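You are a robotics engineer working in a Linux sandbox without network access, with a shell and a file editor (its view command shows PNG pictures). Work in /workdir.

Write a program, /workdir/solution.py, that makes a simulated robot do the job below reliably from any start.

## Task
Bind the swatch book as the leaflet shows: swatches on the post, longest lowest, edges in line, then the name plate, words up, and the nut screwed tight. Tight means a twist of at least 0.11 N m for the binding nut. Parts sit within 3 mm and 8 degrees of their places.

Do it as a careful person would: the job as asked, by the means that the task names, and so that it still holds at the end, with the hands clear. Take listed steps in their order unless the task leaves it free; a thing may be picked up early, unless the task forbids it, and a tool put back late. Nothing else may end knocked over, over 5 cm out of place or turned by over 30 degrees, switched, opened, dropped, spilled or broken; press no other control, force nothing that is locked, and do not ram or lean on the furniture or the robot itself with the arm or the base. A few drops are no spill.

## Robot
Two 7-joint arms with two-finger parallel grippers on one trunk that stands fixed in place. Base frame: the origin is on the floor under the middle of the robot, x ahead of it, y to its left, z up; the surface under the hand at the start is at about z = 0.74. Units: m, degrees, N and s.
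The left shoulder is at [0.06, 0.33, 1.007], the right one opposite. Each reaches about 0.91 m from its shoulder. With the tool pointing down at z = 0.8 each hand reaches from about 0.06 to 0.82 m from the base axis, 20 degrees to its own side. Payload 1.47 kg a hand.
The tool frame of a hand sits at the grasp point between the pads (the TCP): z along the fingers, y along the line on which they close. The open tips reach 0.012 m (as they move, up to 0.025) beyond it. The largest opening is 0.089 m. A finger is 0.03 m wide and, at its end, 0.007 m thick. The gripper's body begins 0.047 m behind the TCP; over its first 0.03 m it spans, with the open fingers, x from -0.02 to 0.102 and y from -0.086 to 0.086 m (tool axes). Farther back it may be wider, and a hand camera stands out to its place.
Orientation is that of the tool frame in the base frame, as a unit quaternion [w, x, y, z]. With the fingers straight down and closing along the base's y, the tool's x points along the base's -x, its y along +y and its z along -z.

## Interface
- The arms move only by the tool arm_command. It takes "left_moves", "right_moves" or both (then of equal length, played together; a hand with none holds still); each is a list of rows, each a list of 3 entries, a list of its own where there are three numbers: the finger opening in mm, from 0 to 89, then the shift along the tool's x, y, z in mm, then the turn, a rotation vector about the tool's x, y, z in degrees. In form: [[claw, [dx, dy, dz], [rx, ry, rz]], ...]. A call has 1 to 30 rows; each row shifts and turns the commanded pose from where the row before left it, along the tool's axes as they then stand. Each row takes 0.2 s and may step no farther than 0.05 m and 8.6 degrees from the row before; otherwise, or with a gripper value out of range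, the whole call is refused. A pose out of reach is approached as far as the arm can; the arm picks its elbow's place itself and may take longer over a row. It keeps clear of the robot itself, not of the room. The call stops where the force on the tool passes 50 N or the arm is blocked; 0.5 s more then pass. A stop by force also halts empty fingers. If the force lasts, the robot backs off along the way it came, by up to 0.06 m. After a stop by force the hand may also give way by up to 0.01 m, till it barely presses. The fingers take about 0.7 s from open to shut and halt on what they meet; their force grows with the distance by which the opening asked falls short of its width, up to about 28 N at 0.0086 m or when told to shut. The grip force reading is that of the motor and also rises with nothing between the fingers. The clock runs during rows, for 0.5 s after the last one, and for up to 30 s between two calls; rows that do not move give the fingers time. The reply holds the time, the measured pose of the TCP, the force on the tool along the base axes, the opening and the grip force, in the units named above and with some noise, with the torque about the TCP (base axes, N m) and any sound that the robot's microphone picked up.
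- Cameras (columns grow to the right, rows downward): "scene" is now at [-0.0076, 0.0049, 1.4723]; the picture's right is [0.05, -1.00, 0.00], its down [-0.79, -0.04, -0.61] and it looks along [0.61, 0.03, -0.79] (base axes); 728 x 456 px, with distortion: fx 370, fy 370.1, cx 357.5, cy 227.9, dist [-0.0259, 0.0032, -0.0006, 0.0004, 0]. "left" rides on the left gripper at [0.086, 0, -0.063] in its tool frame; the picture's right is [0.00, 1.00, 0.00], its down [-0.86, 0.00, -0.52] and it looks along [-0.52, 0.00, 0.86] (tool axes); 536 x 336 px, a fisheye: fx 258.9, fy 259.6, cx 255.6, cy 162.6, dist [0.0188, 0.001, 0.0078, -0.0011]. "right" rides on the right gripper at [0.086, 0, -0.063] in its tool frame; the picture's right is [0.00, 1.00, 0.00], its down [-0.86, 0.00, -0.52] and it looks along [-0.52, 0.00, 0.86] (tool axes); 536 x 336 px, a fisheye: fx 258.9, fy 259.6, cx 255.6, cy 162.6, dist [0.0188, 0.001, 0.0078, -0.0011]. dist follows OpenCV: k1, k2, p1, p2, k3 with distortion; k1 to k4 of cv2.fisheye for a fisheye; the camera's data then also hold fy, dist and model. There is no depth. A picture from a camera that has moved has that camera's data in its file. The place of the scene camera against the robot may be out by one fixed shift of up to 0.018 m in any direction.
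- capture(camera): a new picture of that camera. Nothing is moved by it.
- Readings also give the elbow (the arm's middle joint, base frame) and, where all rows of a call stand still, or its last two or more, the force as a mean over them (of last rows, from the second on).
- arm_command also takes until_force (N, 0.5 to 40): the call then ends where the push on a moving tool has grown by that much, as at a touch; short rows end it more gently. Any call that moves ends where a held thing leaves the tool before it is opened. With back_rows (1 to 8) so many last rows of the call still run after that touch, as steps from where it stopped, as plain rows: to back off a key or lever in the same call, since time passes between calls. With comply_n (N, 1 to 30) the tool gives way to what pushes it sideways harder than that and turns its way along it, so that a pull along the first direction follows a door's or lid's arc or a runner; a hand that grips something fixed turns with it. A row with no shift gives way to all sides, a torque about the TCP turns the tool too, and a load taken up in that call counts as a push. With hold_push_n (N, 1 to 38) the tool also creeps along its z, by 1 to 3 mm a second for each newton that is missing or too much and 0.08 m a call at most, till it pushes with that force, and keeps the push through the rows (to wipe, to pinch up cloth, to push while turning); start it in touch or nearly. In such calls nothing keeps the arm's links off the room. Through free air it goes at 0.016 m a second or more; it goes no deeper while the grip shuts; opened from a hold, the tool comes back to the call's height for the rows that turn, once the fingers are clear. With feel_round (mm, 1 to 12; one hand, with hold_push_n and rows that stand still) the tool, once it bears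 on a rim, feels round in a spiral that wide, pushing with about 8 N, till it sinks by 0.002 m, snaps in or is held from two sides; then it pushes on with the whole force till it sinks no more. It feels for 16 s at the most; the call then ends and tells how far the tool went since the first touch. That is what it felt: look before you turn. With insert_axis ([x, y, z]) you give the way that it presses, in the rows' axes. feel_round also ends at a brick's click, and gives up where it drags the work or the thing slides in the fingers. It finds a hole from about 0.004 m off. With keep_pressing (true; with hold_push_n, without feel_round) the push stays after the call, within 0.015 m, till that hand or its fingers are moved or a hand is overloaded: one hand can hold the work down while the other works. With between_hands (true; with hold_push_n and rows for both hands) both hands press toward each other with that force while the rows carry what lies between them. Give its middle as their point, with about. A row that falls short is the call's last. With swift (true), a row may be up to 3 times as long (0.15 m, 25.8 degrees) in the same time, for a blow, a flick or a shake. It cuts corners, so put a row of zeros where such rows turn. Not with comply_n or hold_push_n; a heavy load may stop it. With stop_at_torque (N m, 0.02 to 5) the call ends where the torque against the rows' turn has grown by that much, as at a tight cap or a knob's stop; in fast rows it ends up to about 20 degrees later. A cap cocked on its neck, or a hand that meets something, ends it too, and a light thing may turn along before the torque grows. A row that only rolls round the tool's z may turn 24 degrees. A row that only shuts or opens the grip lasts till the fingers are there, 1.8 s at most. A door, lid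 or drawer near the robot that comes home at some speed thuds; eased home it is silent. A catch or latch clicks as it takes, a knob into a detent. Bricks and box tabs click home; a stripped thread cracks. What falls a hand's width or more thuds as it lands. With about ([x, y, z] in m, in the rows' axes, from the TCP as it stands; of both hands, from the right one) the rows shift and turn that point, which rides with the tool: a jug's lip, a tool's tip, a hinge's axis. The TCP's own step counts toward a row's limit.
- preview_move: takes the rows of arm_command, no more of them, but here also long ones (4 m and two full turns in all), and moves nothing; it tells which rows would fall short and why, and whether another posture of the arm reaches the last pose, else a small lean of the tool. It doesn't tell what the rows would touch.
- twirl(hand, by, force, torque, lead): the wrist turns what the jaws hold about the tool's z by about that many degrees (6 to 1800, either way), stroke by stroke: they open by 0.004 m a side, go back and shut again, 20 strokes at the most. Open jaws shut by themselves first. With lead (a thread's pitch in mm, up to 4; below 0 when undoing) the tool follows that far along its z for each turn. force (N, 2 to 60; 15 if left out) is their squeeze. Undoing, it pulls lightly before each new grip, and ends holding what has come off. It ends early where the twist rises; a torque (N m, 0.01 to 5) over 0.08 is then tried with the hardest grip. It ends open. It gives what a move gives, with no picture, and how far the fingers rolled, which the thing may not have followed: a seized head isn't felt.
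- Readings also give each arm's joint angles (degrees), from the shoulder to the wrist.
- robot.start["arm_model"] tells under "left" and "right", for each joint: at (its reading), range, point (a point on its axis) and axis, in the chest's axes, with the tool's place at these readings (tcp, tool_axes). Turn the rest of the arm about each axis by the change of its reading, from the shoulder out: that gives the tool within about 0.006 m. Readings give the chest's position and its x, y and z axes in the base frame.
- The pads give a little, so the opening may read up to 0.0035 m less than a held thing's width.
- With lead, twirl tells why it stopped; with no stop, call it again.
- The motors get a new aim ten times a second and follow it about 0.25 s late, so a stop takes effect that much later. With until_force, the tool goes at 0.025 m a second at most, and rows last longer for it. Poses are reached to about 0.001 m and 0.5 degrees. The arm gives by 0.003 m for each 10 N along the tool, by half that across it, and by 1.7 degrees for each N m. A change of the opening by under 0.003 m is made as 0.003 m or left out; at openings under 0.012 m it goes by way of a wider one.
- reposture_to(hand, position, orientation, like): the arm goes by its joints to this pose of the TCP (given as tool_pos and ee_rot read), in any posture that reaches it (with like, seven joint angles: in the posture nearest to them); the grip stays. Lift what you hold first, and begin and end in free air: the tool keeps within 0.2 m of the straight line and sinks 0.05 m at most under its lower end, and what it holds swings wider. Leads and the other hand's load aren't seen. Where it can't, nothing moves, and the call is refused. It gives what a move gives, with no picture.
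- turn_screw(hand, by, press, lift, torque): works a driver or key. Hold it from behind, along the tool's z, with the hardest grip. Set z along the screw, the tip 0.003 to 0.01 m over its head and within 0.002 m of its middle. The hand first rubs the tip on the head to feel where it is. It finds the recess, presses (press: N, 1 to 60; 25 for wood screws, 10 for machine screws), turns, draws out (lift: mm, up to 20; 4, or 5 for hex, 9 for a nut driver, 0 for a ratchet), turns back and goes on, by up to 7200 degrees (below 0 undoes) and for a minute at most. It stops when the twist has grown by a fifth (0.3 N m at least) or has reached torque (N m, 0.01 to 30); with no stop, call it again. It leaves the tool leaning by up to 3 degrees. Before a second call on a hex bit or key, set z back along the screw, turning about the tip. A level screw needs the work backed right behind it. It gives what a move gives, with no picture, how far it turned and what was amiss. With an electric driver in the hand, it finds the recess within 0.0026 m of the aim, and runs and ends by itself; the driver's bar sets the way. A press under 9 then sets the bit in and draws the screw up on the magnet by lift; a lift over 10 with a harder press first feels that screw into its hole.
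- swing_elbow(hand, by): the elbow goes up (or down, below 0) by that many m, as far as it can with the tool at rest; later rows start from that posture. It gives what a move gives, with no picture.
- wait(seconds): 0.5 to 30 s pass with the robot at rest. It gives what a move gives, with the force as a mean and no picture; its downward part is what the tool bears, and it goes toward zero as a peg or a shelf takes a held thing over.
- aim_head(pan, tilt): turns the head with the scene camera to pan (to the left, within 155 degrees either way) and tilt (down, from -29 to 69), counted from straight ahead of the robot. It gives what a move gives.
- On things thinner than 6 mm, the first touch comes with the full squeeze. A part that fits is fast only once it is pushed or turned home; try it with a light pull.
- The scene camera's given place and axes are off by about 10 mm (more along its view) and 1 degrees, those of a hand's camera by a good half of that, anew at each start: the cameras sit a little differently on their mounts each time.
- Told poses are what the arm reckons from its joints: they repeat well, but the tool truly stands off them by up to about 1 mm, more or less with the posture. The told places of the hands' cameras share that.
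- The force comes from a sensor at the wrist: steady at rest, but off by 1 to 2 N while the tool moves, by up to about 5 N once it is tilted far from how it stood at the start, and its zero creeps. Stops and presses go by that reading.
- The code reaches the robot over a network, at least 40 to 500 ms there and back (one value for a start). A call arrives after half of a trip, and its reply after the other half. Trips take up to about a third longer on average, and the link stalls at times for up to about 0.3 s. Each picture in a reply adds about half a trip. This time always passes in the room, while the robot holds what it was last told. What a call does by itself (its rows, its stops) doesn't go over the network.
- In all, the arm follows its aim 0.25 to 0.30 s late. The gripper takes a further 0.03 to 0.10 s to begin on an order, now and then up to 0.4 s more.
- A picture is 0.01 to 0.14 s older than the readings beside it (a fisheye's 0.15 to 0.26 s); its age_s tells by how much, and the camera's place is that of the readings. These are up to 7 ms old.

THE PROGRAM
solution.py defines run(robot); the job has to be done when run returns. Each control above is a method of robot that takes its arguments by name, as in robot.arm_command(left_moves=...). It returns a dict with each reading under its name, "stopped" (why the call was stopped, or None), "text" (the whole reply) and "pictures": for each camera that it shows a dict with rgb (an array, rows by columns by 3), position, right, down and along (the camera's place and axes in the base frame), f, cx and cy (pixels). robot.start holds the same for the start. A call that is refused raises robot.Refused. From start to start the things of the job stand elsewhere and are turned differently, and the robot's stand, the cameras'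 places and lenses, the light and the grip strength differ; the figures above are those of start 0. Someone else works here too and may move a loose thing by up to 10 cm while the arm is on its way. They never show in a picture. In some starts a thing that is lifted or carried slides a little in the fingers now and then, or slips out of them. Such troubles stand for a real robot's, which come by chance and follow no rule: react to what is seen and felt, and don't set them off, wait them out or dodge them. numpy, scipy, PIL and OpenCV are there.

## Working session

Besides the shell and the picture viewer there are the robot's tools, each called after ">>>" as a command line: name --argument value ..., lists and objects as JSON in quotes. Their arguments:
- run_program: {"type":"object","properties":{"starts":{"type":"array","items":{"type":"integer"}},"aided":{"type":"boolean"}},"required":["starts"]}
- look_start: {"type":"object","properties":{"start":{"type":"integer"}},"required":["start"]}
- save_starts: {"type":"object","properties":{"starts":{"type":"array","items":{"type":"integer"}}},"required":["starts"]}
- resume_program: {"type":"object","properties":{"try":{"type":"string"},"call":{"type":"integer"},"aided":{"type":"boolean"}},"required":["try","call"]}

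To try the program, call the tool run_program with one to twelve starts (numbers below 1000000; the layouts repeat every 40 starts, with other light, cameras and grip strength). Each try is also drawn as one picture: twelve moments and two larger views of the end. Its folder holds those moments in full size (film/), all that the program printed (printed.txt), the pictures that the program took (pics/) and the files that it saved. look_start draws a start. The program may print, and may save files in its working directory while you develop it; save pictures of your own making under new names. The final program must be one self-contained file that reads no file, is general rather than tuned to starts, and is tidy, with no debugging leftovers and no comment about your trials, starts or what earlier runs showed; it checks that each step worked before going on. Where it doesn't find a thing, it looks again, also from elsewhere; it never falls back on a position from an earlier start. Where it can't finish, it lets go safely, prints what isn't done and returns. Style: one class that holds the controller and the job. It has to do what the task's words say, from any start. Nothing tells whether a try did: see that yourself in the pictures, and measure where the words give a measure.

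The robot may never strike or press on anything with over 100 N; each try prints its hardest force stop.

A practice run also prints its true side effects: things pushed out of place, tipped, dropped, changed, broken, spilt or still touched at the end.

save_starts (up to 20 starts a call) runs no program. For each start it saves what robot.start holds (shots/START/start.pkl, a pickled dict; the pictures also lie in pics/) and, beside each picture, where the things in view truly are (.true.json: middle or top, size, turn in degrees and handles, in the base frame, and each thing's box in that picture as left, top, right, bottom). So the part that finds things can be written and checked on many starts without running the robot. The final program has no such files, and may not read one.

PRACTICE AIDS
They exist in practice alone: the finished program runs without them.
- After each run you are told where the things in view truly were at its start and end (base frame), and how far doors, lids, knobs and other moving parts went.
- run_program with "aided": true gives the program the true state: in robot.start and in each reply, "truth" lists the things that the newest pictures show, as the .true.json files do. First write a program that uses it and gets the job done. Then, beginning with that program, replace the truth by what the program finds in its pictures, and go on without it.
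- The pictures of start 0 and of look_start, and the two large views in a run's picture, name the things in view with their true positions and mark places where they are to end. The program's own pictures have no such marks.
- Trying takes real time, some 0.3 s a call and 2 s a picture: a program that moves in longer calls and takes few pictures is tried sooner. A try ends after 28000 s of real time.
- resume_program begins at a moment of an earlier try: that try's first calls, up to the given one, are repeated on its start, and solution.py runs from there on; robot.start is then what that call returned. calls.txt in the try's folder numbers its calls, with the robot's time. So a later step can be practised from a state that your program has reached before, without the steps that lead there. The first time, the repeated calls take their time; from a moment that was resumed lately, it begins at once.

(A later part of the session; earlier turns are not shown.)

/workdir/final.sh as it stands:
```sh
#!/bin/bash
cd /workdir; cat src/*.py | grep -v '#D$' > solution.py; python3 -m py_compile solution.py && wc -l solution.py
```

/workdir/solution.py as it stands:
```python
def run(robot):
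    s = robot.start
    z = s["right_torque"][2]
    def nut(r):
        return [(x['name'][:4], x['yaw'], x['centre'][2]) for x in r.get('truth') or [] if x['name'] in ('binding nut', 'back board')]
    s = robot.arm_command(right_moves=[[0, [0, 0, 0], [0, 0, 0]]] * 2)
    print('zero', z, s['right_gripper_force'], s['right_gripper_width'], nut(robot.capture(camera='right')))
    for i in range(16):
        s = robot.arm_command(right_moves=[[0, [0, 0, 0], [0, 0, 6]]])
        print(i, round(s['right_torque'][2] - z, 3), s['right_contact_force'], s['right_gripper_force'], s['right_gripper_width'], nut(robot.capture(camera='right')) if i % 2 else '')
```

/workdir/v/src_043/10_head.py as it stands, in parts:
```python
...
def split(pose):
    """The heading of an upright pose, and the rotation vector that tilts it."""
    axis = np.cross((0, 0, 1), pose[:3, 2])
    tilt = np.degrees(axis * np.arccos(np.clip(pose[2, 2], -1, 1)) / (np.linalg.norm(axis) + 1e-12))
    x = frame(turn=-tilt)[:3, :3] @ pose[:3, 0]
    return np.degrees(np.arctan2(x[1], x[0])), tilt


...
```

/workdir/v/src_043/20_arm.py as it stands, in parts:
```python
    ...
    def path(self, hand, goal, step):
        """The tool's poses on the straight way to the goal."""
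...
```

>>> resume_program --try "043_start154" --call 377 --aided true

```text
start 154: the program ran to its end; ended at 717 s after 26 calls; force stops 0; side effects: sw back is still touched; sw nut is still touched; picture: runs/044_start154/film.png
truly, at the start (base frame, m): back board middle [0.543, 0.017, 0.762], turned 180.0 degrees; leather swatch middle [0.553, -0.141, 0.758], turned -92.0 degrees; leather swatch middle [0.452, 0.249, 0.758], turned -84.0 degrees; leather swatch middle [0.397, -0.135, 0.758], turned -92.0 degrees; leather swatch middle [0.608, 0.265, 0.758], turned -84.0 degrees; leather swatch middle [0.375, 0.241, 0.758], turned -84.0 degrees; leather swatch middle [0.631, -0.144, 0.758], turned -92.0 degrees; leather swatch middle [0.53, 0.257, 0.758], turned -84.0 degrees; leather swatch middle [0.475, -0.138, 0.758], turned -92.0 degrees; name plate middle [0.456, 0.097, 0.758], turned -91.0 degrees; binding nut middle [0.586, 0.129, 0.746], turned -15.0 degrees; swatch rest middle [0.514, -0.14, 0.748], turned -92.0 degrees; swatch rest middle [0.491, 0.253, 0.748], turned -84.0 degrees; plate block middle [0.456, 0.097, 0.748], turned -91.0 degrees; brown mailer left inner wall middle [0.49, -0.391, 0.741], turned to 0.0 degrees (shut 90.0, open 0.0); brown mailer left wall top middle [0.49, -0.425, 0.741], turned to 0.0 degrees (shut 90.0, open 0.0)
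truly, at the end (base frame, m): back board middle [0.453, 0.003, 0.762], turned 179.0 degrees; leather swatch middle [0.462, 0.003, 0.746], turned -180.0 degrees; leather swatch middle [0.468, 0.003, 0.749], turned 180.0 degrees; leather swatch middle [0.475, 0.003, 0.752], turned 180.0 degrees; leather swatch middle [0.481, 0.003, 0.755], turned 180.0 degrees; leather swatch middle [0.488, 0.003, 0.758], turned 180.0 degrees; leather swatch middle [0.495, 0.003, 0.761], turned 180.0 degrees; leather swatch middle [0.501, 0.003, 0.764], turned 180.0 degrees; leather swatch middle [0.508, 0.002, 0.767], turned 180.0 degrees; name plate middle [0.515, 0.002, 0.771], turned 179.0 degrees; binding nut middle [0.523, 0.002, 0.779], turned -116.0 degrees; plate block middle [0.456, 0.097, 0.748], turned -91.0 degrees; swatch rest middle [0.514, -0.14, 0.748], turned -92.0 degrees; swatch rest middle [0.491, 0.253, 0.748], turned -84.0 degrees; leaflet middle [0.812, 0.024, 0.873], turned -86.0 degrees; brown mailer left inner wall middle [0.49, -0.391, 0.741], turned to 0.0 degrees (shut 90.0, open 0.0)
truly, parts that move: brown mailer left inner wall turns from 90 (shut) to 0 (open) degrees: 0 at the start, 0 to 0 on the way, 0 at the end; brown mailer left wall top turns from 90 (shut) to 0 (open) degrees: 0 at the start, 0 to 0 on the way, 0 at the end; brown mailer left outer wall turns from 90 (shut) to 0 (open) degrees: -0 at the start, -0 to -0 on the way, -0 at the end; brown mailer left front ear turns from 90 (shut) to 0 (open) degrees: -0 at the start, -0 to -0 on the way, -0 at the end; brown mailer left back ear turns from 90 (shut) to 0 (open) degrees: 0 at the start, 0 to 0 on the way, 0 at the end
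zero 0.01 20.1 0.0249 [('back', 179.0, 0.762), ('bind', -104.0, 0.779)]
0 0.17 [0.5, -0.3, -1.1] 20.1 0.0249 
1 0.13 [1.3, -0.4, -0.8] 19.9 0.0249 [('back', 179.0, 0.762), ('bind', -110.0, 0.779)]
2 -0.01 [1.8, 1.4, -0.8] 20.2 0.0249 
3 0.03 [0.7, 0.2, -0.6] 19.9 0.0243 [('back', 179.0, 0.762), ('bind', -110.0, 0.779)]
4 0.13 [1.9, 0.1, -0.7] 19.9 0.0239 
5 0.16 [1.7, 0.1, -0.9] 20.3 0.0243 [('back', 179.0, 0.762), ('bind', -114.0, 0.779)]
6 0.16 [1.8, 0.1, -0.5] 20.2 0.0249 
7 0.11 [3.3, -0.7, -0.7] 20.0 0.0249 [('back', 179.0, 0.762), ('bind', -116.0, 0.779)]
8 0.08 [1.9, 0.3, -0.9] 19.9 0.0249 
9 -0.01 [4.0, 0.2, -0.6] 20.0 0.0243 [('back', 179.0, 0.762), ('bind', -116.0, 0.779)]
10 0.14 [4.4, -0.2, -0.9] 20.2 0.0243 
11 0.14 [3.4, -2.0, -0.6] 19.9 0.0249 [('back', 179.0, 0.762), ('bind', -116.0, 0.779)]
12 0.14 [3.9, -1.7, -0.7] 20.1 0.0249 
13 0.08 [2.8, -2.3, -0.6] 20.2 0.0249 [('back', 179.0, 0.762), ('bind', -117.0, 0.779)]
14 0.01 [2.8, -1.3, -0.7] 20.0 0.0243 
15 0.1 [1.5, -1.3, -0.4] 20.2 0.0239 [('back', 179.0, 0.762), ('bind', -116.0, 0.779)]
```

View /workdir/v/ends043.png

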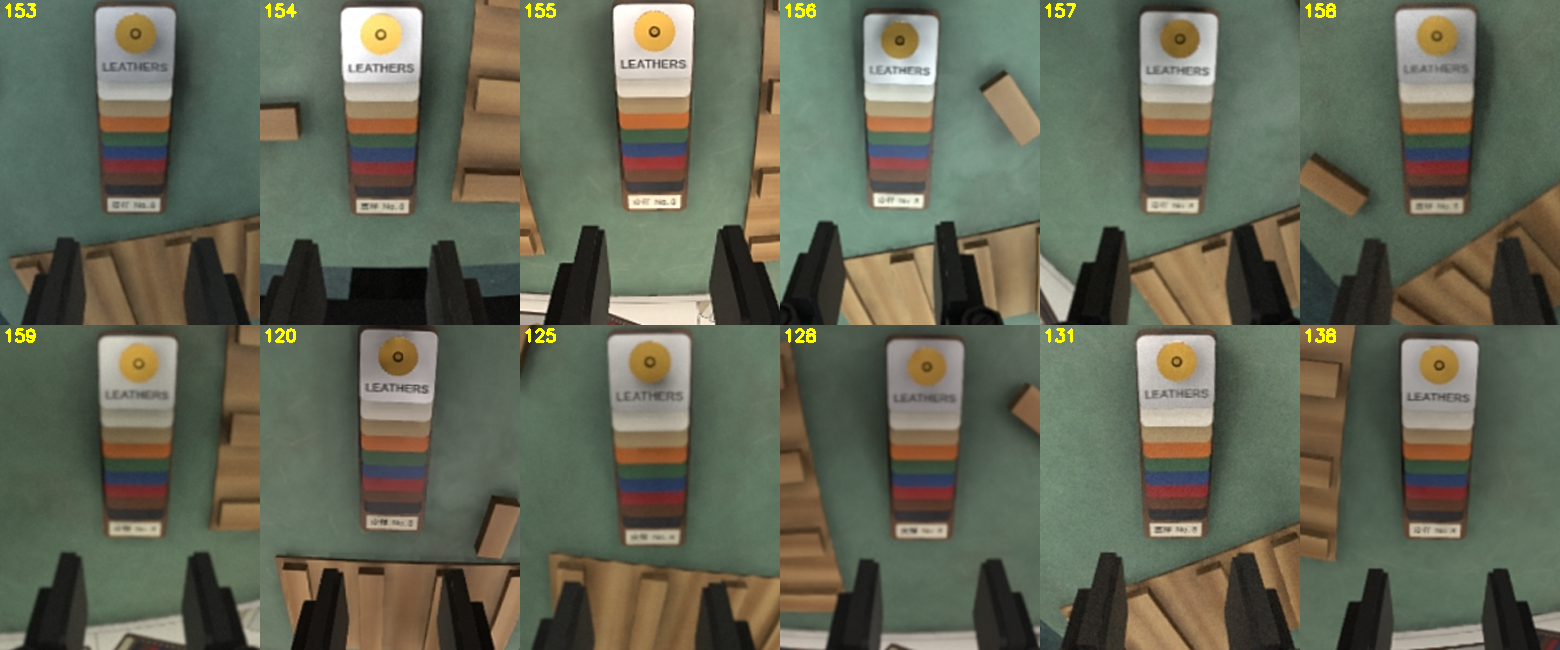

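```bash
cd /workdir && ./final.sh && cmp solution.py v/final_043.py && echo same
```

```text
1533 solution.py
same
```

>>> run_program --starts '[201,202,203,204,206,207,209,210,212,213,214,215]'

```text
start 201: the program ran to its end; ended at 658 s after 406 calls; force stops 0; side effects: none; picture: runs/045_start201/film.png
truly, at the start (base frame, m): back board middle [0.683, -0.067, 0.762], turned -106.0 degrees; leather swatch middle [0.653, -0.278, 0.758], turned -91.0 degrees; leather swatch middle [0.581, 0.15, 0.758], turned -85.0 degrees; leather swatch middle [0.497, -0.274, 0.758], turned -91.0 degrees; leather swatch middle [0.737, 0.163, 0.758], turned -85.0 degrees; leather swatch middle [0.504, 0.144, 0.758], turned -85.0 degrees; leather swatch middle [0.731, -0.28, 0.758], turned -91.0 degrees; leather swatch middle [0.659, 0.156, 0.758], turned -85.0 degrees; leather swatch middle [0.575, -0.276, 0.758], turned -91.0 degrees; name plate middle [0.524, 0.002, 0.758], turned -97.0 degrees; binding nut middle [0.591, -0.12, 0.746], turned -159.0 degrees; plate block middle [0.524, 0.002, 0.748], turned -97.0 degrees; swatch rest middle [0.62, 0.153, 0.748], turned -85.0 degrees; swatch rest middle [0.614, -0.277, 0.748], turned -91.0 degrees
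truly, at the end (base frame, m): back board middle [0.639, -0.032, 0.762], turned -75.0 degrees; leather swatch middle [0.636, -0.024, 0.746], turned -75.0 degrees; leather swatch middle [0.635, -0.018, 0.749], turned -75.0 degrees; leather swatch middle [0.633, -0.011, 0.752], turned -75.0 degrees; leather swatch middle [0.631, -0.005, 0.755], turned -75.0 degrees; leather swatch middle [0.629, 0.001, 0.758], turned -75.0 degrees; leather swatch middle [0.628, 0.007, 0.761], turned -75.0 degrees; leather swatch middle [0.626, 0.013, 0.764], turned -75.0 degrees; leather swatch middle [0.624, 0.02, 0.767], turned -75.0 degrees; name plate middle [0.623, 0.027, 0.771], turned -76.0 degrees; binding nut middle [0.621, 0.035, 0.779], turned -41.0 degrees; brown mailer left front ear middle [0.556, -0.571, 0.741], turned to -0.0 degrees (shut 90.0, open 0.0); brown mailer left inner wall middle [0.64, -0.491, 0.741], turned to 0.0 degrees (shut 90.0, open 0.0); pronged buckle middle [0.66, 0.52, 0.762], turned -2.0 degrees; brown mailer left wall top middle [0.64, -0.525, 0.741], turned to 0.0 degrees (shut 90.0, open 0.0); brown mailer left outer wall middle [0.64, -0.56, 0.741], turned to -0.0 degrees (shut 90.0, open 0.0)
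truly, parts that move: brown mailer left front ear turns from 90 (shut) to 0 (open) degrees: -0 at the start, -0 to -0 on the way, -0 at the end; brown mailer left inner wall turns from 90 (shut) to 0 (open) degrees: 0 at the start, 0 to 0 on the way, 0 at the end; brown mailer left wall top turns from 90 (shut) to 0 (open) degrees: 0 at the start, 0 to 0 on the way, 0 at the end; brown mailer left outer wall turns from 90 (shut) to 0 (open) degrees: -0 at the start, -0 to -0 on the way, -0 at the end; brown mailer front wall turns from 90 (shut) to 0 (open) degrees: 0 at the start, 0 to 0 on the way, 0 at the end; brown mailer left back ear turns from 90 (shut) to 0 (open) degrees: 0 at the start, 0 to 0 on the way, 0 at the end
The book is bound; the nut bore a twist of 0.20 N m.

start 202: the program ran to its end; ended at 707 s after 408 calls; force stops 0; side effects: none; picture: runs/045_start202/film.png
truly, at the start (base frame, m): back board middle [0.631, 0.096, 0.762], turned -84.0 degrees; leather swatch middle [0.637, -0.152, 0.758], turned -112.0 degrees; leather swatch middle [0.587, 0.293, 0.758], turned -93.0 degrees; leather swatch middle [0.492, -0.094, 0.758], turned -112.0 degrees; leather swatch middle [0.743, 0.286, 0.758], turned -93.0 degrees; leather swatch middle [0.509, 0.297, 0.758], turned -93.0 degrees; leather swatch middle [0.709, -0.181, 0.758], turned -112.0 degrees; leather swatch middle [0.665, 0.29, 0.758], turned -93.0 degrees; leather swatch middle [0.565, -0.123, 0.758], turned -112.0 degrees; name plate middle [0.464, 0.106, 0.758], turned -70.0 degrees; binding nut middle [0.726, 0.073, 0.746], turned 143.0 degrees; swatch rest middle [0.601, -0.137, 0.748], turned -112.0 degrees; plate block middle [0.464, 0.106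, 0.748], turned -70.0 degrees; swatch rest middle [0.626, 0.291, 0.748], turned -93.0 degrees; brown mailer left inner wall middle [0.59, -0.341, 0.741], turned to 0.0 degrees (shut 90.0, open 0.0); brown mailer left wall top middle [0.59, -0.375, 0.741], turned to 0.0 degrees (shut 90.0, open 0.0)
truly, at the end (base frame, m): back board middle [0.597, 0.056, 0.762], turned -66.0 degrees; leather swatch middle [0.593, 0.064, 0.746], turned -66.0 degrees; leather swatch middle [0.591, 0.07, 0.749], turned -66.0 degrees; leather swatch middle [0.588, 0.076, 0.752], turned -66.0 degrees; leather swatch middle [0.586, 0.082, 0.755], turned -66.0 degrees; leather swatch middle [0.583, 0.088, 0.758], turned -66.0 degrees; leather swatch middle [0.58, 0.094, 0.761], turned -66.0 degrees; leather swatch middle [0.578, 0.1, 0.764], turned -66.0 degrees; leather swatch middle [0.575, 0.106, 0.767], turned -66.0 degrees; name plate middle [0.572, 0.112, 0.771], turned -66.0 degrees; binding nut middle [0.569, 0.12, 0.779], turned 130.0 degrees; brown mailer left front ear middle [0.506, -0.421, 0.741], turned to -0.0 degrees (shut 90.0, open 0.0); brown mailer front wall middle [0.505, -0.53, 0.741], turned to 0.0 degrees (shut 90.0, open 0.0); brown mailer left outer wall middle [0.59, -0.41, 0.741], turned to -0.0 degrees (shut 90.0, open 0.0); brown mailer middle [0.59, -0.53, 0.741], turned -90.0 degrees; brown mailer left wall top middle [0.59, -0.375, 0.741], turned to 0.0 degrees (shut 90.0, open 0.0)
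truly, parts that move: brown mailer left inner wall turns from 90 (shut) to 0 (open) degrees: 0 at the start, 0 to 0 on the way, 0 at the end; brown mailer left wall top turns from 90 (shut) to 0 (open) degrees: 0 at the start, 0 to 0 on the way, 0 at the end; brown mailer left front ear turns from 90 (shut) to 0 (open) degrees: -0 at the start, -0 to -0 on the way, -0 at the end; brown mailer front wall turns from 90 (shut) to 0 (open) degrees: 0 at the start, 0 to 0 on the way, 0 at the end; brown mailer left outer wall turns from 90 (shut) to 0 (open) degrees: -0 at the start, -0 to -0 on the way, -0 at the end; brown mailer left back ear turns from 90 (shut) to 0 (open) degrees: 0 at the start, 0 to 0 on the way, 0 at the end; brown mailer left lid wing turns from 90 (shut) to 0 (open) degrees: 0 at the start, 0 to 0 on the way, 0 at the end
The book is bound; the nut bore a twist of 0.20 N m.

start 203: the program ran to its end; ended at 734 s after 375 calls; force stops 0; side effects: none; picture: runs/045_start203/film.png
truly, at the start (base frame, m): back board middle [0.703, 0.104, 0.762], turned 169.0 degrees; leather swatch middle [0.695, -0.112, 0.758], turned -109.0 degrees; leather swatch middle [0.573, 0.295, 0.758], turned -92.0 degrees; leather swatch middle [0.547, -0.062, 0.758], turned -109.0 degrees; leather swatch middle [0.729, 0.29, 0.758], turned -92.0 degrees; leather swatch middle [0.495, 0.298, 0.758], turned -92.0 degrees; leather swatch middle [0.769, -0.137, 0.758], turned -109.0 degrees; leather swatch middle [0.651, 0.293, 0.758], turned -92.0 degrees; leather swatch middle [0.621, -0.087, 0.758], turned -109.0 degrees; name plate middle [0.565, 0.155, 0.758], turned -94.0 degrees; binding nut middle [0.476, 0.145, 0.746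], turned 111.0 degrees; swatch rest middle [0.658, -0.1, 0.748], turned -109.0 degrees; swatch rest middle [0.612, 0.294, 0.748], turned -92.0 degrees; plate block middle [0.565, 0.155, 0.748], turned -94.0 degrees; brown mailer left inner wall middle [0.64, -0.341, 0.741], turned to 0.0 degrees (shut 90.0, open 0.0); brown mailer left wall top middle [0.64, -0.375, 0.741], turned to 0.0 degrees (shut 90.0, open 0.0)
truly, at the end (base frame, m): back board middle [0.559, 0.066, 0.762], turned 167.0 degrees; leather swatch middle [0.568, 0.064, 0.746], turned 167.0 degrees; leather swatch middle [0.574, 0.063, 0.749], turned 167.0 degrees; leather swatch middle [0.581, 0.061, 0.752], turned 167.0 degrees; leather swatch middle [0.587, 0.06, 0.755], turned 167.0 degrees; leather swatch middle [0.594, 0.058, 0.758], turned 167.0 degrees; leather swatch middle [0.6, 0.057, 0.761], turned 167.0 degrees; leather swatch middle [0.606, 0.055, 0.764], turned 167.0 degrees; leather swatch middle [0.613, 0.054, 0.767], turned 167.0 degrees; name plate middle [0.619, 0.052, 0.771], turned 167.0 degrees; binding nut middle [0.627, 0.051, 0.779], turned 13.0 degrees; brown mailer left front ear middle [0.556, -0.421, 0.741], turned to -0.0 degrees (shut 90.0, open 0.0); brown mailer front wall middle [0.555, -0.53, 0.741], turned to 0.0 degrees (shut 90.0, open 0.0); brown mailer left outer wall middle [0.64, -0.41, 0.741], turned to -0.0 degrees (shut 90.0, open 0.0); brown mailer middle [0.64, -0.53, 0.741], turned -90.0 degrees; brown mailer left wall top middle [0.64, -0.375, 0.741], turned to 0.0 degrees (shut 90.0, open 0.0)
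truly, parts that move: brown mailer left inner wall turns from 90 (shut) to 0 (open) degrees: 0 at the start, 0 to 0 on the way, 0 at the end; brown mailer left wall top turns from 90 (shut) to 0 (open) degrees: 0 at the start, 0 to 0 on the way, 0 at the end; brown mailer left front ear turns from 90 (shut) to 0 (open) degrees: -0 at the start, -0 to -0 on the way, -0 at the end; brown mailer front wall turns from 90 (shut) to 0 (open) degrees: 0 at the start, 0 to 0 on the way, 0 at the end; brown mailer left outer wall turns from 90 (shut) to 0 (open) degrees: -0 at the start, -0 to -0 on the way, -0 at the end; brown mailer right front ear turns from 90 (shut) to 0 (open) degrees: -0 at the start, -0 to -0 on the way, -0 at the end; brown mailer left back ear turns from 90 (shut) to 0 (open) degrees: 0 at the start, 0 to 0 on the way, 0 at the end
The book is bound; the nut bore a twist of 0.20 N m.

start 204: the program ran to its end; ended at 786 s after 434 calls; force stops 0; side effects: none; picture: runs/045_start204/film.png
truly, at the start (base frame, m): back board middle [0.55, -0.042, 0.762], turned -156.0 degrees; leather swatch middle [0.547, -0.265, 0.758], turned -94.0 degrees; leather swatch middle [0.443, 0.211, 0.758], turned -88.0 degrees; leather swatch middle [0.391, -0.254, 0.758], turned -94.0 degrees; leather swatch middle [0.599, 0.217, 0.758], turned -88.0 degrees; leather swatch middle [0.365, 0.208, 0.758], turned -88.0 degrees; leather swatch middle [0.625, -0.271, 0.758], turned -94.0 degrees; leather swatch middle [0.521, 0.214, 0.758], turned -88.0 degrees; leather swatch middle [0.469, -0.259, 0.758], turned -94.0 degrees; name plate middle [0.373, -0.015, 0.758], turned -97.0 degrees; binding nut middle [0.569, 0.087, 0.746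], turned 37.0 degrees; swatch rest middle [0.508, -0.262, 0.748], turned -94.0 degrees; plate block middle [0.373, -0.015, 0.748], turned -97.0 degrees; swatch rest middle [0.482, 0.212, 0.748], turned -88.0 degrees; brown mailer left inner wall middle [0.49, -0.441, 0.741], turned to 0.0 degrees (shut 90.0, open 0.0); brown mailer left wall top middle [0.49, -0.475, 0.741], turned to 0.0 degrees (shut 90.0, open 0.0)
truly, at the end (base frame, m): back board middle [0.462, -0.069, 0.762], turned -156.0 degrees; leather swatch middle [0.471, -0.065, 0.746], turned -156.0 degrees; leather swatch middle [0.476, -0.063, 0.749], turned -156.0 degrees; leather swatch middle [0.482, -0.06, 0.752], turned -156.0 degrees; leather swatch middle [0.488, -0.058, 0.755], turned -156.0 degrees; leather swatch middle [0.494, -0.055, 0.758], turned -156.0 degrees; leather swatch middle [0.5, -0.052, 0.761], turned -156.0 degrees; leather swatch middle [0.506, -0.05, 0.764], turned -156.0 degrees; leather swatch middle [0.512, -0.047, 0.767], turned -156.0 degrees; name plate middle [0.518, -0.044, 0.771], turned -156.0 degrees; binding nut middle [0.526, -0.04, 0.779], turned 7.0 degrees; brown mailer left wall top middle [0.49, -0.475, 0.741], turned to 0.0 degrees (shut 90.0, open 0.0); brown mailer left inner wall middle [0.49, -0.441, 0.741], turned to 0.0 degrees (shut 90.0, open 0.0); brown mailer left outer wall middle [0.49, -0.51, 0.741], turned to -0.0 degrees (shut 90.0, open 0.0); brown mailer left front ear middle [0.406, -0.521, 0.741], turned to -0.0 degrees (shut 90.0, open 0.0); pronged buckle middle [0.51, 0.57, 0.762], turned -2.0 degrees
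truly, parts that move: brown mailer left inner wall turns from 90 (shut) to 0 (open) degrees: 0 at the start, 0 to 0 on the way, 0 at the end; brown mailer left wall top turns from 90 (shut) to 0 (open) degrees: 0 at the start, 0 to 0 on the way, 0 at the end; brown mailer left outer wall turns from 90 (shut) to 0 (open) degrees: -0 at the start, -0 to -0 on the way, -0 at the end; brown mailer left front ear turns from 90 (shut) to 0 (open) degrees: -0 at the start, -0 to -0 on the way, -0 at the end; brown mailer left back ear turns from 90 (shut) to 0 (open) degrees: 0 at the start, 0 to 0 on the way, 0 at the end
The book is bound; the nut bore a twist of 0.21 N m.

start 206: the program ran to its end; ended at 778 s after 433 calls; force stops 0; side effects: none; picture: runs/045_start206/film.png
truly, at the start (base frame, m): back board middle [0.552, 0.027, 0.762], turned 19.0 degrees; leather swatch middle [0.612, -0.137, 0.758], turned -93.0 degrees; leather swatch middle [0.589, 0.319, 0.758], turned -90.0 degrees; leather swatch middle [0.456, -0.13, 0.758], turned -93.0 degrees; leather swatch middle [0.745, 0.318, 0.758], turned -90.0 degrees; leather swatch middle [0.511, 0.319, 0.758], turned -90.0 degrees; leather swatch middle [0.69, -0.141, 0.758], turned -93.0 degrees; leather swatch middle [0.667, 0.318, 0.758], turned -90.0 degrees; leather swatch middle [0.534, -0.134, 0.758], turned -93.0 degrees; name plate middle [0.534, 0.161, 0.758], turned -81.0 degrees; binding nut middle [0.721, 0.155, 0.746], turned 101.0 degrees; swatch rest middle [0.573, -0.135, 0.748], turned -93.0 degrees; plate block middle [0.534, 0.161, 0.748], turned -81.0 degrees; brown mailer left inner wall middle [0.59, -0.341, 0.741], turned to 0.0 degrees (shut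 90.0, open 0.0); swatch rest middle [0.628, 0.319, 0.748], turned -90.0 degrees; brown mailer left wall top middle [0.59, -0.375, 0.741], turned to 0.0 degrees (shut 90.0, open 0.0)
truly, at the end (base frame, m): back board middle [0.553, 0.028, 0.762], turned 17.0 degrees; leather swatch middle [0.544, 0.026, 0.746], turned 17.0 degrees; leather swatch middle [0.538, 0.023, 0.749], turned 17.0 degrees; leather swatch middle [0.532, 0.022, 0.752], turned 17.0 degrees; leather swatch middle [0.526, 0.02, 0.755], turned 17.0 degrees; leather swatch middle [0.519, 0.018, 0.758], turned 17.0 degrees; leather swatch middle [0.513, 0.016, 0.761], turned 17.0 degrees; leather swatch middle [0.507, 0.014, 0.764], turned 17.0 degrees; leather swatch middle [0.501, 0.012, 0.767], turned 17.0 degrees; name plate middle [0.494, 0.01, 0.771], turned 17.0 degrees; binding nut middle [0.486, 0.007, 0.779], turned 42.0 degrees; brown mailer left front ear middle [0.506, -0.421, 0.741], turned to -0.0 degrees (shut 90.0, open 0.0); brown mailer front wall middle [0.505, -0.53, 0.741], turned to 0.0 degrees (shut 90.0, open 0.0); brown mailer left outer wall middle [0.59, -0.41, 0.741], turned to -0.0 degrees (shut 90.0, open 0.0); brown mailer middle [0.59, -0.53, 0.741], turned -90.0 degrees; brown mailer left wall top middle [0.59, -0.375, 0.741], turned to 0.0 degrees (shut 90.0, open 0.0)
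truly, parts that move: brown mailer left inner wall turns from 90 (shut) to 0 (open) degrees: 0 at the start, 0 to 0 on the way, 0 at the end; brown mailer left wall top turns from 90 (shut) to 0 (open) degrees: 0 at the start, 0 to 0 on the way, 0 at the end; brown mailer left front ear turns from 90 (shut) to 0 (open) degrees: -0 at the start, -0 to -0 on the way, -0 at the end; brown mailer front wall turns from 90 (shut) to 0 (open) degrees: 0 at the start, 0 to 0 on the way, 0 at the end; brown mailer left outer wall turns from 90 (shut) to 0 (open) degrees: -0 at the start, -0 to -0 on the way, -0 at the end; brown mailer left back ear turns from 90 (shut) to 0 (open) degrees: 0 at the start, 0 to 0 on the way, 0 at the end
The book is bound; the nut bore a twist of 0.20 N m.

start 207: the program ran to its end; ended at 838 s after 421 calls; force stops 0; side effects: none; picture: runs/045_start207/film.png
truly, at the start (base frame, m): back board middle [0.72, -0.052, 0.762], turned -69.0 degrees; leather swatch middle [0.638, -0.301, 0.758], turned -105.0 degrees; leather swatch middle [0.523, 0.154, 0.758], turned -92.0 degrees; leather swatch middle [0.488, -0.26, 0.758], turned -105.0 degrees; leather swatch middle [0.679, 0.148, 0.758], turned -92.0 degrees; leather swatch middle [0.445, 0.157, 0.758], turned -92.0 degrees; leather swatch middle [0.713, -0.322, 0.758], turned -105.0 degrees; leather swatch middle [0.601, 0.151, 0.758], turned -92.0 degrees; leather swatch middle [0.563, -0.281, 0.758], turned -105.0 degrees; name plate middle [0.473, -0.037, 0.758], turned -79.0 degrees; binding nut middle [0.537, -0.003, 0.746], turned 35.0 degrees; swatch rest middle [0.562, 0.153, 0.748], turned -92.0 degrees; plate block middle [0.473, -0.037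, 0.748], turned -79.0 degrees; swatch rest middle [0.6, -0.291, 0.748], turned -105.0 degrees; brown mailer left inner wall middle [0.59, -0.491, 0.741], turned to 0.0 degrees (shut 90.0, open 0.0)
truly, at the end (base frame, m): back board middle [0.621, -0.046, 0.762], turned -87.0 degrees; leather swatch middle [0.62, -0.037, 0.746], turned -87.0 degrees; leather swatch middle [0.619, -0.03, 0.749], turned -87.0 degrees; leather swatch middle [0.619, -0.024, 0.752], turned -86.0 degrees; leather swatch middle [0.619, -0.017, 0.755], turned -86.0 degrees; leather swatch middle [0.618, -0.01, 0.758], turned -86.0 degrees; leather swatch middle [0.618, -0.004, 0.761], turned -86.0 degrees; leather swatch middle [0.617, 0.002, 0.764], turned -87.0 degrees; leather swatch middle [0.617, 0.008, 0.767], turned -87.0 degrees; name plate middle [0.617, 0.016, 0.771], turned -87.0 degrees; binding nut middle [0.617, 0.024, 0.779], turned -26.0 degrees; brown mailer left front ear middle [0.506, -0.571, 0.741], turned to -0.0 degrees (shut 90.0, open 0.0); pronged buckle middle [0.61, 0.52, 0.762], turned -2.0 degrees; brown mailer left inner wall middle [0.59, -0.491, 0.741], turned to 0.0 degrees (shut 90.0, open 0.0); brown mailer left wall top middle [0.59, -0.525, 0.741], turned to 0.0 degrees (shut 90.0, open 0.0); brown mailer left outer wall middle [0.59, -0.56, 0.741], turned to -0.0 degrees (shut 90.0, open 0.0)
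truly, parts that move: brown mailer left inner wall turns from 90 (shut) to 0 (open) degrees: 0 at the start, 0 to 0 on the way, 0 at the end; brown mailer left wall top turns from 90 (shut) to 0 (open) degrees: 0 at the start, 0 to 0 on the way, 0 at the end; brown mailer left front ear turns from 90 (shut) to 0 (open) degrees: -0 at the start, -0 to -0 on the way, -0 at the end; brown mailer left outer wall turns from 90 (shut) to 0 (open) degrees: -0 at the start, -0 to -0 on the way, -0 at the end; brown mailer left back ear turns from 90 (shut) to 0 (open) degrees: 0 at the start, 0 to 0 on the way, 0 at the end
The book is bound; the nut bore a twist of 0.27 N m.

start 209: the program ran to its end; ended at 985 s after 465 calls; force stops 0; side effects: none; picture: runs/045_start209/film.png
truly, at the start (base frame, m): back board middle [0.656, 0.117, 0.762], turned 7.0 degrees; leather swatch middle [0.631, -0.1, 0.758], turned -101.0 degrees; leather swatch middle [0.569, 0.308, 0.758], turned -86.0 degrees; leather swatch middle [0.478, -0.069, 0.758], turned -101.0 degrees; leather swatch middle [0.725, 0.32, 0.758], turned -86.0 degrees; leather swatch middle [0.492, 0.302, 0.758], turned -86.0 degrees; leather swatch middle [0.707, -0.116, 0.758], turned -101.0 degrees; leather swatch middle [0.647, 0.314, 0.758], turned -86.0 degrees; leather swatch middle [0.555, -0.085, 0.758], turned -101.0 degrees; name plate middle [0.496, 0.141, 0.758], turned -107.0 degrees; binding nut middle [0.427, 0.198, 0.746], turned 96.0 degrees; swatch rest middle [0.608, 0.311, 0.748], turned -86.0 degrees; plate block middle [0.496, 0.141, 0.748], turned -107.0 degrees; swatch rest middle [0.593, -0.092, 0.748], turned -101.0 degrees; pronged buckle middle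 [0.61, 0.67, 0.762], turned -2.0 degrees
truly, at the end (base frame, m): back board middle [0.612, 0.066, 0.762], turned 5.0 degrees; leather swatch middle [0.603, 0.065, 0.746], turned 5.0 degrees; leather swatch middle [0.596, 0.065, 0.749], turned 5.0 degrees; leather swatch middle [0.59, 0.064, 0.752], turned 5.0 degrees; leather swatch middle [0.584, 0.063, 0.755], turned 5.0 degrees; leather swatch middle [0.577, 0.063, 0.758], turned 5.0 degrees; leather swatch middle [0.571, 0.062, 0.761], turned 5.0 degrees; leather swatch middle [0.564, 0.062, 0.764], turned 5.0 degrees; leather swatch middle [0.558, 0.061, 0.767], turned 5.0 degrees; name plate middle [0.55, 0.06, 0.771], turned 5.0 degrees; binding nut middle [0.542, 0.059, 0.779], turned 78.0 degrees; brown mailer left front ear middle [0.506, -0.421, 0.741], turned to -0.0 degrees (shut 90.0, open 0.0); brown mailer front wall middle [0.505, -0.53, 0.741], turned to 0.0 degrees (shut 90.0, open 0.0); brown mailer left outer wall middle [0.59, -0.41, 0.741], turned to -0.0 degrees (shut 90.0, open 0.0); brown mailer middle [0.59, -0.53, 0.741], turned -90.0 degrees; brown mailer left wall top middle [0.59, -0.375, 0.741], turned to 0.0 degrees (shut 90.0, open 0.0)
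truly, parts that move: brown mailer left front ear turns from 90 (shut) to 0 (open) degrees: -0 at the start, -0 to -0 on the way, -0 at the end; brown mailer front wall turns from 90 (shut) to 0 (open) degrees: 0 at the start, 0 to 0 on the way, 0 at the end; brown mailer left outer wall turns from 90 (shut) to 0 (open) degrees: -0 at the start, -0 to -0 on the way, -0 at the end; brown mailer left wall top turns from 90 (shut) to 0 (open) degrees: 0 at the start, 0 to 0 on the way, 0 at the end; brown mailer left inner wall turns from 90 (shut) to 0 (open) degrees: 0 at the start, 0 to 0 on the way, 0 at the end
The book is bound; the nut bore a twist of 0.23 N m.

start 210: the program ran to its end; ended at 916 s after 585 calls; force stops 0; side effects: none; picture: runs/045_start210/film.png
truly, at the start (base frame, m): back board middle [0.658, -0.06, 0.762], turned -78.0 degrees; leather swatch middle [0.71, -0.287, 0.758], turned -82.0 degrees; leather swatch middle [0.593, 0.156, 0.758], turned -99.0 degrees; leather swatch middle [0.556, -0.31, 0.758], turned -82.0 degrees; leather swatch middle [0.748, 0.131, 0.758], turned -99.0 degrees; leather swatch middle [0.516, 0.168, 0.758], turned -99.0 degrees; leather swatch middle [0.787, -0.276, 0.758], turned -82.0 degrees; leather swatch middle [0.67, 0.144, 0.758], turned -99.0 degrees; leather swatch middle [0.633, -0.298, 0.758], turned -82.0 degrees; name plate middle [0.521, -0.122, 0.758], turned -111.0 degrees; binding nut middle [0.529, 0.01, 0.746], turned 40.0 degrees; swatch rest middle [0.632, 0.15, 0.748], turned -99.0 degrees; swatch rest middle [0.672, -0.293, 0.748], turned -82.0 degrees; plate block middle [0.521, -0.122, 0.748], turned -111.0 degrees; brown mailer left inner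 wall middle [0.64, -0.491, 0.741], turned to 0.0 degrees (shut 90.0, open 0.0); brown mailer left wall top middle [0.64, -0.525, 0.741], turned to 0.0 degrees (shut 90.0, open 0.0)
truly, at the end (base frame, m): back board middle [0.621, -0.049, 0.762], turned -78.0 degrees; leather swatch middle [0.619, -0.04, 0.746], turned -78.0 degrees; leather swatch middle [0.618, -0.034, 0.749], turned -78.0 degrees; leather swatch middle [0.616, -0.027, 0.752], turned -78.0 degrees; leather swatch middle [0.616, -0.021, 0.755], turned -78.0 degrees; leather swatch middle [0.614, -0.015, 0.758], turned -78.0 degrees; leather swatch middle [0.612, -0.008, 0.761], turned -78.0 degrees; leather swatch middle [0.611, -0.001, 0.764], turned -78.0 degrees; leather swatch middle [0.609, 0.005, 0.767], turned -78.0 degrees; name plate middle [0.609, 0.012, 0.77], turned -77.0 degrees; binding nut middle [0.545, -0.049, 0.746], turned 112.0 degrees; brown mailer left front ear middle [0.556, -0.571, 0.741], turned to -0.0 degrees (shut 90.0, open 0.0); brown mailer left inner wall middle [0.64, -0.491, 0.741], turned to 0.0 degrees (shut 90.0, open 0.0); pronged buckle middle [0.66, 0.52, 0.762], turned -2.0 degrees; brown mailer left wall top middle [0.64, -0.525, 0.741], turned to 0.0 degrees (shut 90.0, open 0.0); brown mailer left outer wall middle [0.64, -0.56, 0.741], turned to -0.0 degrees (shut 90.0, open 0.0)
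truly, parts that move: brown mailer left inner wall turns from 90 (shut) to 0 (open) degrees: 0 at the start, 0 to 0 on the way, 0 at the end; brown mailer left wall top turns from 90 (shut) to 0 (open) degrees: 0 at the start, 0 to 0 on the way, 0 at the end; brown mailer left front ear turns from 90 (shut) to 0 (open) degrees: -0 at the start, -0 to -0 on the way, -0 at the end; brown mailer left outer wall turns from 90 (shut) to 0 (open) degrees: -0 at the start, -0 to -0 on the way, -0 at the end
Stopped: the binding nut did not go onto the post. Not done: binding nut on the post, edges in line, nut tight.

start 212: the program ran to its end; ended at 731 s after 419 calls; force stops 0; side effects: none; picture: runs/045_start212/film.png
truly, at the start (base frame, m): back board middle [0.649, -0.075, 0.762], turned -44.0 degrees; leather swatch middle [0.643, -0.281, 0.758], turned -95.0 degrees; leather swatch middle [0.581, 0.162, 0.758], turned -98.0 degrees; leather swatch middle [0.487, -0.269, 0.758], turned -95.0 degrees; leather swatch middle [0.735, 0.139, 0.758], turned -98.0 degrees; leather swatch middle [0.504, 0.174, 0.758], turned -98.0 degrees; leather swatch middle [0.721, -0.287, 0.758], turned -95.0 degrees; leather swatch middle [0.658, 0.151, 0.758], turned -98.0 degrees; leather swatch middle [0.565, -0.275, 0.758], turned -95.0 degrees; name plate middle [0.471, -0.068, 0.758], turned -121.0 degrees; binding nut middle [0.417, -0.257, 0.746], turned 145.0 degrees; swatch rest middle [0.619, 0.157, 0.748], turned -98.0 degrees; plate block middle [0.471, -0.068, 0.748], turned -121.0 degrees; swatch rest middle [0.604, -0.278, 0.748], turned -95.0 degrees
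truly, at the end (base frame, m): back board middle [0.551, -0.037, 0.762], turned -73.0 degrees; leather swatch middle [0.548, -0.029, 0.746], turned -73.0 degrees; leather swatch middle [0.546, -0.022, 0.749], turned -73.0 degrees; leather swatch middle [0.544, -0.016, 0.752], turned -73.0 degrees; leather swatch middle [0.542, -0.01, 0.755], turned -73.0 degrees; leather swatch middle [0.54, -0.003, 0.758], turned -73.0 degrees; leather swatch middle [0.538, 0.002, 0.761], turned -73.0 degrees; leather swatch middle [0.536, 0.009, 0.764], turned -73.0 degrees; leather swatch middle [0.535, 0.015, 0.767], turned -73.0 degrees; name plate middle [0.532, 0.021, 0.771], turned -73.0 degrees; binding nut middle [0.53, 0.03, 0.779], turned -108.0 degrees; brown mailer left front ear middle [0.506, -0.571, 0.741], turned to -0.0 degrees (shut 90.0, open 0.0); brown mailer left inner wall middle [0.59, -0.491, 0.741], turned to 0.0 degrees (shut 90.0, open 0.0); pronged buckle middle [0.61, 0.52, 0.762], turned -2.0 degrees; brown mailer left wall top middle [0.59, -0.525, 0.741], turned to 0.0 degrees (shut 90.0, open 0.0); brown mailer left outer wall middle [0.59, -0.56, 0.741], turned to -0.0 degrees (shut 90.0, open 0.0)
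truly, parts that move: brown mailer left front ear turns from 90 (shut) to 0 (open) degrees: -0 at the start, -0 to -0 on the way, -0 at the end; brown mailer left inner wall turns from 90 (shut) to 0 (open) degrees: 0 at the start, 0 to 0 on the way, 0 at the end; brown mailer left wall top turns from 90 (shut) to 0 (open) degrees: 0 at the start, 0 to 0 on the way, 0 at the end; brown mailer left outer wall turns from 90 (shut) to 0 (open) degrees: -0 at the start, -0 to -0 on the way, -0 at the end; brown mailer front wall turns from 90 (shut) to 0 (open) degrees: 0 at the start, 0 to 0 on the way, 0 at the end
The book is bound; the nut bore a twist of 0.30 N m.

start 213: the program ran to its end; ended at 766 s after 419 calls; force stops 0; side effects: none; picture: runs/045_start213/film.png
truly, at the start (base frame, m): back board middle [0.657, 0.056, 0.762], turned -21.0 degrees; leather swatch middle [0.665, -0.194, 0.758], turned -96.0 degrees; leather swatch middle [0.543, 0.232, 0.758], turned -75.0 degrees; leather swatch middle [0.509, -0.178, 0.758], turned -96.0 degrees; leather swatch middle [0.694, 0.271, 0.758], turned -75.0 degrees; leather swatch middle [0.467, 0.212, 0.758], turned -75.0 degrees; leather swatch middle [0.742, -0.202, 0.758], turned -96.0 degrees; leather swatch middle [0.618, 0.252, 0.758], turned -75.0 degrees; leather swatch middle [0.587, -0.186, 0.758], turned -96.0 degrees; name plate middle [0.51, 0.003, 0.758], turned -80.0 degrees; binding nut middle [0.425, 0.005, 0.746], turned -161.0 degrees; swatch rest middle [0.58, 0.242, 0.748], turned -75.0 degrees; swatch rest middle [0.626, -0.19, 0.748], turned -96.0 degrees; plate block middle [0.51, 0.003, 0.748], turned -80.0 degrees; brown mailer left inner wall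 middle [0.59, -0.391, 0.741], turned to 0.0 degrees (shut 90.0, open 0.0); brown mailer left wall top middle [0.59, -0.425, 0.741], turned to 0.0 degrees (shut 90.0, open 0.0)
truly, at the end (base frame, m): back board middle [0.624, 0.012, 0.762], turned -60.0 degrees; leather swatch middle [0.62, 0.02, 0.746], turned -60.0 degrees; leather swatch middle [0.617, 0.025, 0.749], turned -60.0 degrees; leather swatch middle [0.614, 0.031, 0.752], turned -60.0 degrees; leather swatch middle [0.61, 0.037, 0.755], turned -60.0 degrees; leather swatch middle [0.607, 0.042, 0.758], turned -60.0 degrees; leather swatch middle [0.604, 0.048, 0.761], turned -60.0 degrees; leather swatch middle [0.601, 0.053, 0.764], turned -60.0 degrees; leather swatch middle [0.597, 0.059, 0.767], turned -60.0 degrees; name plate middle [0.594, 0.066, 0.771], turned -60.0 degrees; binding nut middle [0.59, 0.073, 0.779], turned -147.0 degrees; brown mailer left front ear middle [0.506, -0.471, 0.741], turned to -0.0 degrees (shut 90.0, open 0.0); brown mailer front wall middle [0.505, -0.58, 0.741], turned to 0.0 degrees (shut 90.0, open 0.0); brown mailer left outer wall middle [0.59, -0.46, 0.741], turned to -0.0 degrees (shut 90.0, open 0.0); brown mailer left wall top middle [0.59, -0.425, 0.741], turned to 0.0 degrees (shut 90.0, open 0.0); brown mailer left inner wall middle [0.59, -0.391, 0.741], turned to 0.0 degrees (shut 90.0, open 0.0)
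truly, parts that move: brown mailer left inner wall turns from 90 (shut) to 0 (open) degrees: 0 at the start, 0 to 0 on the way, 0 at the end; brown mailer left wall top turns from 90 (shut) to 0 (open) degrees: 0 at the start, 0 to 0 on the way, 0 at the end; brown mailer left front ear turns from 90 (shut) to 0 (open) degrees: -0 at the start, -0 to -0 on the way, -0 at the end; brown mailer front wall turns from 90 (shut) to 0 (open) degrees: 0 at the start, 0 to 0 on the way, 0 at the end; brown mailer left outer wall turns from 90 (shut) to 0 (open) degrees: -0 at the start, -0 to -0 on the way, -0 at the end; brown mailer left back ear turns from 90 (shut) to 0 (open) degrees: 0 at the start, 0 to 0 on the way, 0 at the end
The book is bound; the nut bore a twist of 0.29 N m.

start 214: the program ran to its end; ended at 672 s after 380 calls; force stops 0; side effects: none; picture: runs/045_start214/film.png
truly, at the start (base frame, m): back board middle [0.622, -0.057, 0.762], turned -150.0 degrees; leather swatch middle [0.588, -0.299, 0.758], turned -92.0 degrees; leather swatch middle [0.503, 0.178, 0.758], turned -91.0 degrees; leather swatch middle [0.432, -0.292, 0.758], turned -92.0 degrees; leather swatch middle [0.659, 0.176, 0.758], turned -91.0 degrees; leather swatch middle [0.425, 0.179, 0.758], turned -91.0 degrees; leather swatch middle [0.666, -0.302, 0.758], turned -92.0 degrees; leather swatch middle [0.581, 0.177, 0.758], turned -91.0 degrees; leather swatch middle [0.51, -0.295, 0.758], turned -92.0 degrees; name plate middle [0.455, -0.047, 0.758], turned -109.0 degrees; binding nut middle [0.405, -0.161, 0.746], turned -69.0 degrees; swatch rest middle [0.542, 0.177, 0.748], turned -91.0 degrees; plate block middle [0.455, -0.047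, 0.748], turned -109.0 degrees; swatch rest middle [0.549, -0.297, 0.748], turned -92.0 degrees; brown mailer left inner wall middle [0.54, -0.491, 0.741], turned to 0.0 degrees (shut 90.0, open 0.0); brown mailer left wall top middle [0.54, -0.525, 0.741], turned to 0.0 degrees (shut 90.0, open 0.0)
truly, at the end (base frame, m): back board middle [0.526, -0.116, 0.762], turned -151.0 degrees; leather swatch middle [0.534, -0.112, 0.746], turned -151.0 degrees; leather swatch middle [0.539, -0.109, 0.749], turned -151.0 degrees; leather swatch middle [0.546, -0.106, 0.752], turned -151.0 degrees; leather swatch middle [0.551, -0.103, 0.755], turned -151.0 degrees; leather swatch middle [0.557, -0.099, 0.758], turned -151.0 degrees; leather swatch middle [0.562, -0.096, 0.761], turned -151.0 degrees; leather swatch middle [0.568, -0.093, 0.764], turned -151.0 degrees; leather swatch middle [0.574, -0.09, 0.767], turned -151.0 degrees; name plate middle [0.58, -0.087, 0.771], turned -151.0 degrees; binding nut middle [0.588, -0.083, 0.779], turned -179.0 degrees; pronged buckle middle [0.56, 0.52, 0.762], turned -2.0 degrees; brown mailer left inner wall middle [0.54, -0.491, 0.741], turned to 0.0 degrees (shut 90.0, open 0.0); brown mailer left wall top middle [0.54, -0.525, 0.741], turned to 0.0 degrees (shut 90.0, open 0.0); brown mailer left front ear middle [0.456, -0.571, 0.741], turned to -0.0 degrees (shut 90.0, open 0.0); pronged buckle middle [0.56, 0.58, 0.762], turned 2.0 degrees
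truly, parts that move: brown mailer left inner wall turns from 90 (shut) to 0 (open) degrees: 0 at the start, 0 to 0 on the way, 0 at the end; brown mailer left wall top turns from 90 (shut) to 0 (open) degrees: 0 at the start, 0 to 0 on the way, 0 at the end; brown mailer left front ear turns from 90 (shut) to 0 (open) degrees: -0 at the start, -0 to -0 on the way, -0 at the end; brown mailer left outer wall turns from 90 (shut) to 0 (open) degrees: -0 at the start, -0 to -0 on the way, -0 at the end
The book is bound; the nut bore a twist of 0.20 N m.

start 215: the program ran to its end; ended at 863 s after 396 calls; force stops 0; side effects: none; picture: runs/045_start215/film.png
truly, at the start (base frame, m): back board middle [0.657, -0.047, 0.762], turned 128.0 degrees; leather swatch middle [0.655, -0.297, 0.758], turned -101.0 degrees; leather swatch middle [0.559, 0.145, 0.758], turned -93.0 degrees; leather swatch middle [0.503, -0.267, 0.758], turned -101.0 degrees; leather swatch middle [0.715, 0.137, 0.758], turned -93.0 degrees; leather swatch middle [0.481, 0.149, 0.758], turned -93.0 degrees; leather swatch middle [0.732, -0.312, 0.758], turned -101.0 degrees; leather swatch middle [0.637, 0.141, 0.758], turned -93.0 degrees; leather swatch middle [0.579, -0.282, 0.758], turned -101.0 degrees; name plate middle [0.471, -0.048, 0.758], turned -78.0 degrees; binding nut middle [0.412, 0.153, 0.746], turned -137.0 degrees; swatch rest middle [0.598, 0.143, 0.748], turned -93.0 degrees; plate block middle [0.471, -0.048, 0.748], turned -78.0 degrees; swatch rest middle [0.617, -0.29, 0.748], turned -101.0 degrees; brown mailer left inner wall middle [0.59, -0.491, 0.741], turned to 0.0 degrees (shut 90.0, open 0.0)
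truly, at the end (base frame, m): back board middle [0.567, -0.062, 0.762], turned 76.0 degrees; leather swatch middle [0.564, -0.071, 0.746], turned 77.0 degrees; leather swatch middle [0.563, -0.076, 0.749], turned 76.0 degrees; leather swatch middle [0.562, -0.083, 0.752], turned 77.0 degrees; leather swatch middle [0.56, -0.089, 0.755], turned 77.0 degrees; leather swatch middle [0.559, -0.095, 0.758], turned 77.0 degrees; leather swatch middle [0.557, -0.102, 0.761], turned 77.0 degrees; leather swatch middle [0.556, -0.108, 0.764], turned 77.0 degrees; leather swatch middle [0.554, -0.115, 0.767], turned 77.0 degrees; name plate middle [0.552, -0.121, 0.771], turned 77.0 degrees; binding nut middle [0.55, -0.13, 0.779], turned -155.0 degrees; brown mailer left front ear middle [0.506, -0.571, 0.741], turned to -0.0 degrees (shut 90.0, open 0.0); brown mailer left inner wall middle [0.59, -0.491, 0.741], turned to 0.0 degrees (shut 90.0, open 0.0); pronged buckle middle [0.61, 0.52, 0.762], turned -2.0 degrees; brown mailer left wall top middle [0.59, -0.525, 0.741], turned to 0.0 degrees (shut 90.0, open 0.0); brown mailer left outer wall middle [0.59, -0.56, 0.741], turned to -0.0 degrees (shut 90.0, open 0.0)
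truly, parts that move: brown mailer left inner wall turns from 90 (shut) to 0 (open) degrees: 0 at the start, 0 to 0 on the way, 0 at the end; brown mailer left front ear turns from 90 (shut) to 0 (open) degrees: -0 at the start, -0 to -0 on the way, -0 at the end; brown mailer left wall top turns from 90 (shut) to 0 (open) degrees: 0 at the start, 0 to 0 on the way, 0 at the end; brown mailer left outer wall turns from 90 (shut) to 0 (open) degrees: -0 at the start, -0 to -0 on the way, -0 at the end; brown mailer front wall turns from 90 (shut) to 0 (open) degrees: 0 at the start, 0 to 0 on the way, 0 at the end
The book is bound; the nut bore a twist of 0.22 N m.
```

```bash
cd /workdir && ls runs/045_start210/pics/*.png | xargs -n1 basename | sort -n | tr '\n' ' '; echo; grep -n -c . runs/045_start210/calls.txt; grep capture runs/045_start210/calls.txt | tail -52 | awk '{printf "%s:%s ", $1,$2}'; python3 - <<'E'
import cv2,glob,numpy as np,os
fs=sorted(glob.glob('/workdir/runs/045_start210/pics/*.png'),key=lambda p:int(os.path.basename(p).split('_')[0]))
ims=[]
for f in fs[-6:]:
    im=cv2.imread(f);cv2.putText(im,os.path.basename(f),(3,16),0,.55,(0,255,255),2);ims.append(im)
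cv2.imwrite('/workdir/v/f210.png',np.vstack([np.hstack(ims[:3]),np.hstack(ims[3:])]))
E
```

```text
000_left.png 000_right.png 000_scene.png 003_left.png 006_left.png 008_left.png 011_left.png 013_left.png 016_left.png 022_right.png 025_right.png 027_right.png 030_right.png 032_right.png 035_right.png 059_right.png 075_right.png 079_right.png 089_right.png 101_right.png 105_left.png 116_left.png 127_left.png 131_right.png 142_right.png 153_right.png 157_left.png 167_left.png 176_left.png 179_left.png 189_left.png 200_left.png 204_right.png 214_right.png 225_right.png 229_left.png 239_left.png 251_left.png 255_right.png 265_right.png 284_right.png 287_right.png 296_right.png 309_right.png 313_left.png 322_left.png 324_left.png 332_left.png 338_right.png 346_right.png 348_right.png 357_right.png 361_left.png 363_left.png 365_left.png 367_left.png 371_left.png 379_left.png 381_left.png 389_left.png 394_right.png 402_right.png 404_right.png 412_right.png 416_right.png 424_right.png 426_right.png 434_right.png 438_right.png 446_right.png 448_right.png 456_right.png 459_right.png 468_right.png 470_right.png 478_right.png 481_right.png 489_right.png 491_right.png 500_right.png 503_right.png 511_right.png 513_right.png 522_right.png 525_right.png 533_right.png 535_right.png 543_right.png 546_right.png 555_right.png 557_right.png 565_right.png 568_right.png 576_right.png 578_right.png 587_right.png 590_right.png 598_right.png 600_right.png 608_right.png 611_right.png 620_right.png 622_right.png 630_right.png 
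585
322:535.2 324:539.9 326:542.2 328:548.0 331:552.4 339:562.8 341:564.7 349:578.5 353:587.0 361:597.9 363:599.4 371:612.2 374:616.7 382:627.6 384:629.1 392:641.9 395:646.4 403:656.8 405:658.5 413:671.1 416:675.7 424:686.1 426:687.6 434:700.4 437:704.8 445:715.2 447:716.9 455:729.6 458:734.1 466:744.5 468:746.0 476:758.9 479:763.3 487:774.5 489:776.2 497:788.7 500:793.2 508:804.3 510:805.8 518:818.6 521:823.1 529:834.6 531:836.3 539:848.8 542:853.3 550:864.7 552:866.2 560:879.2 563:883.7 571:894.9 573:896.6 581:909.3 
```

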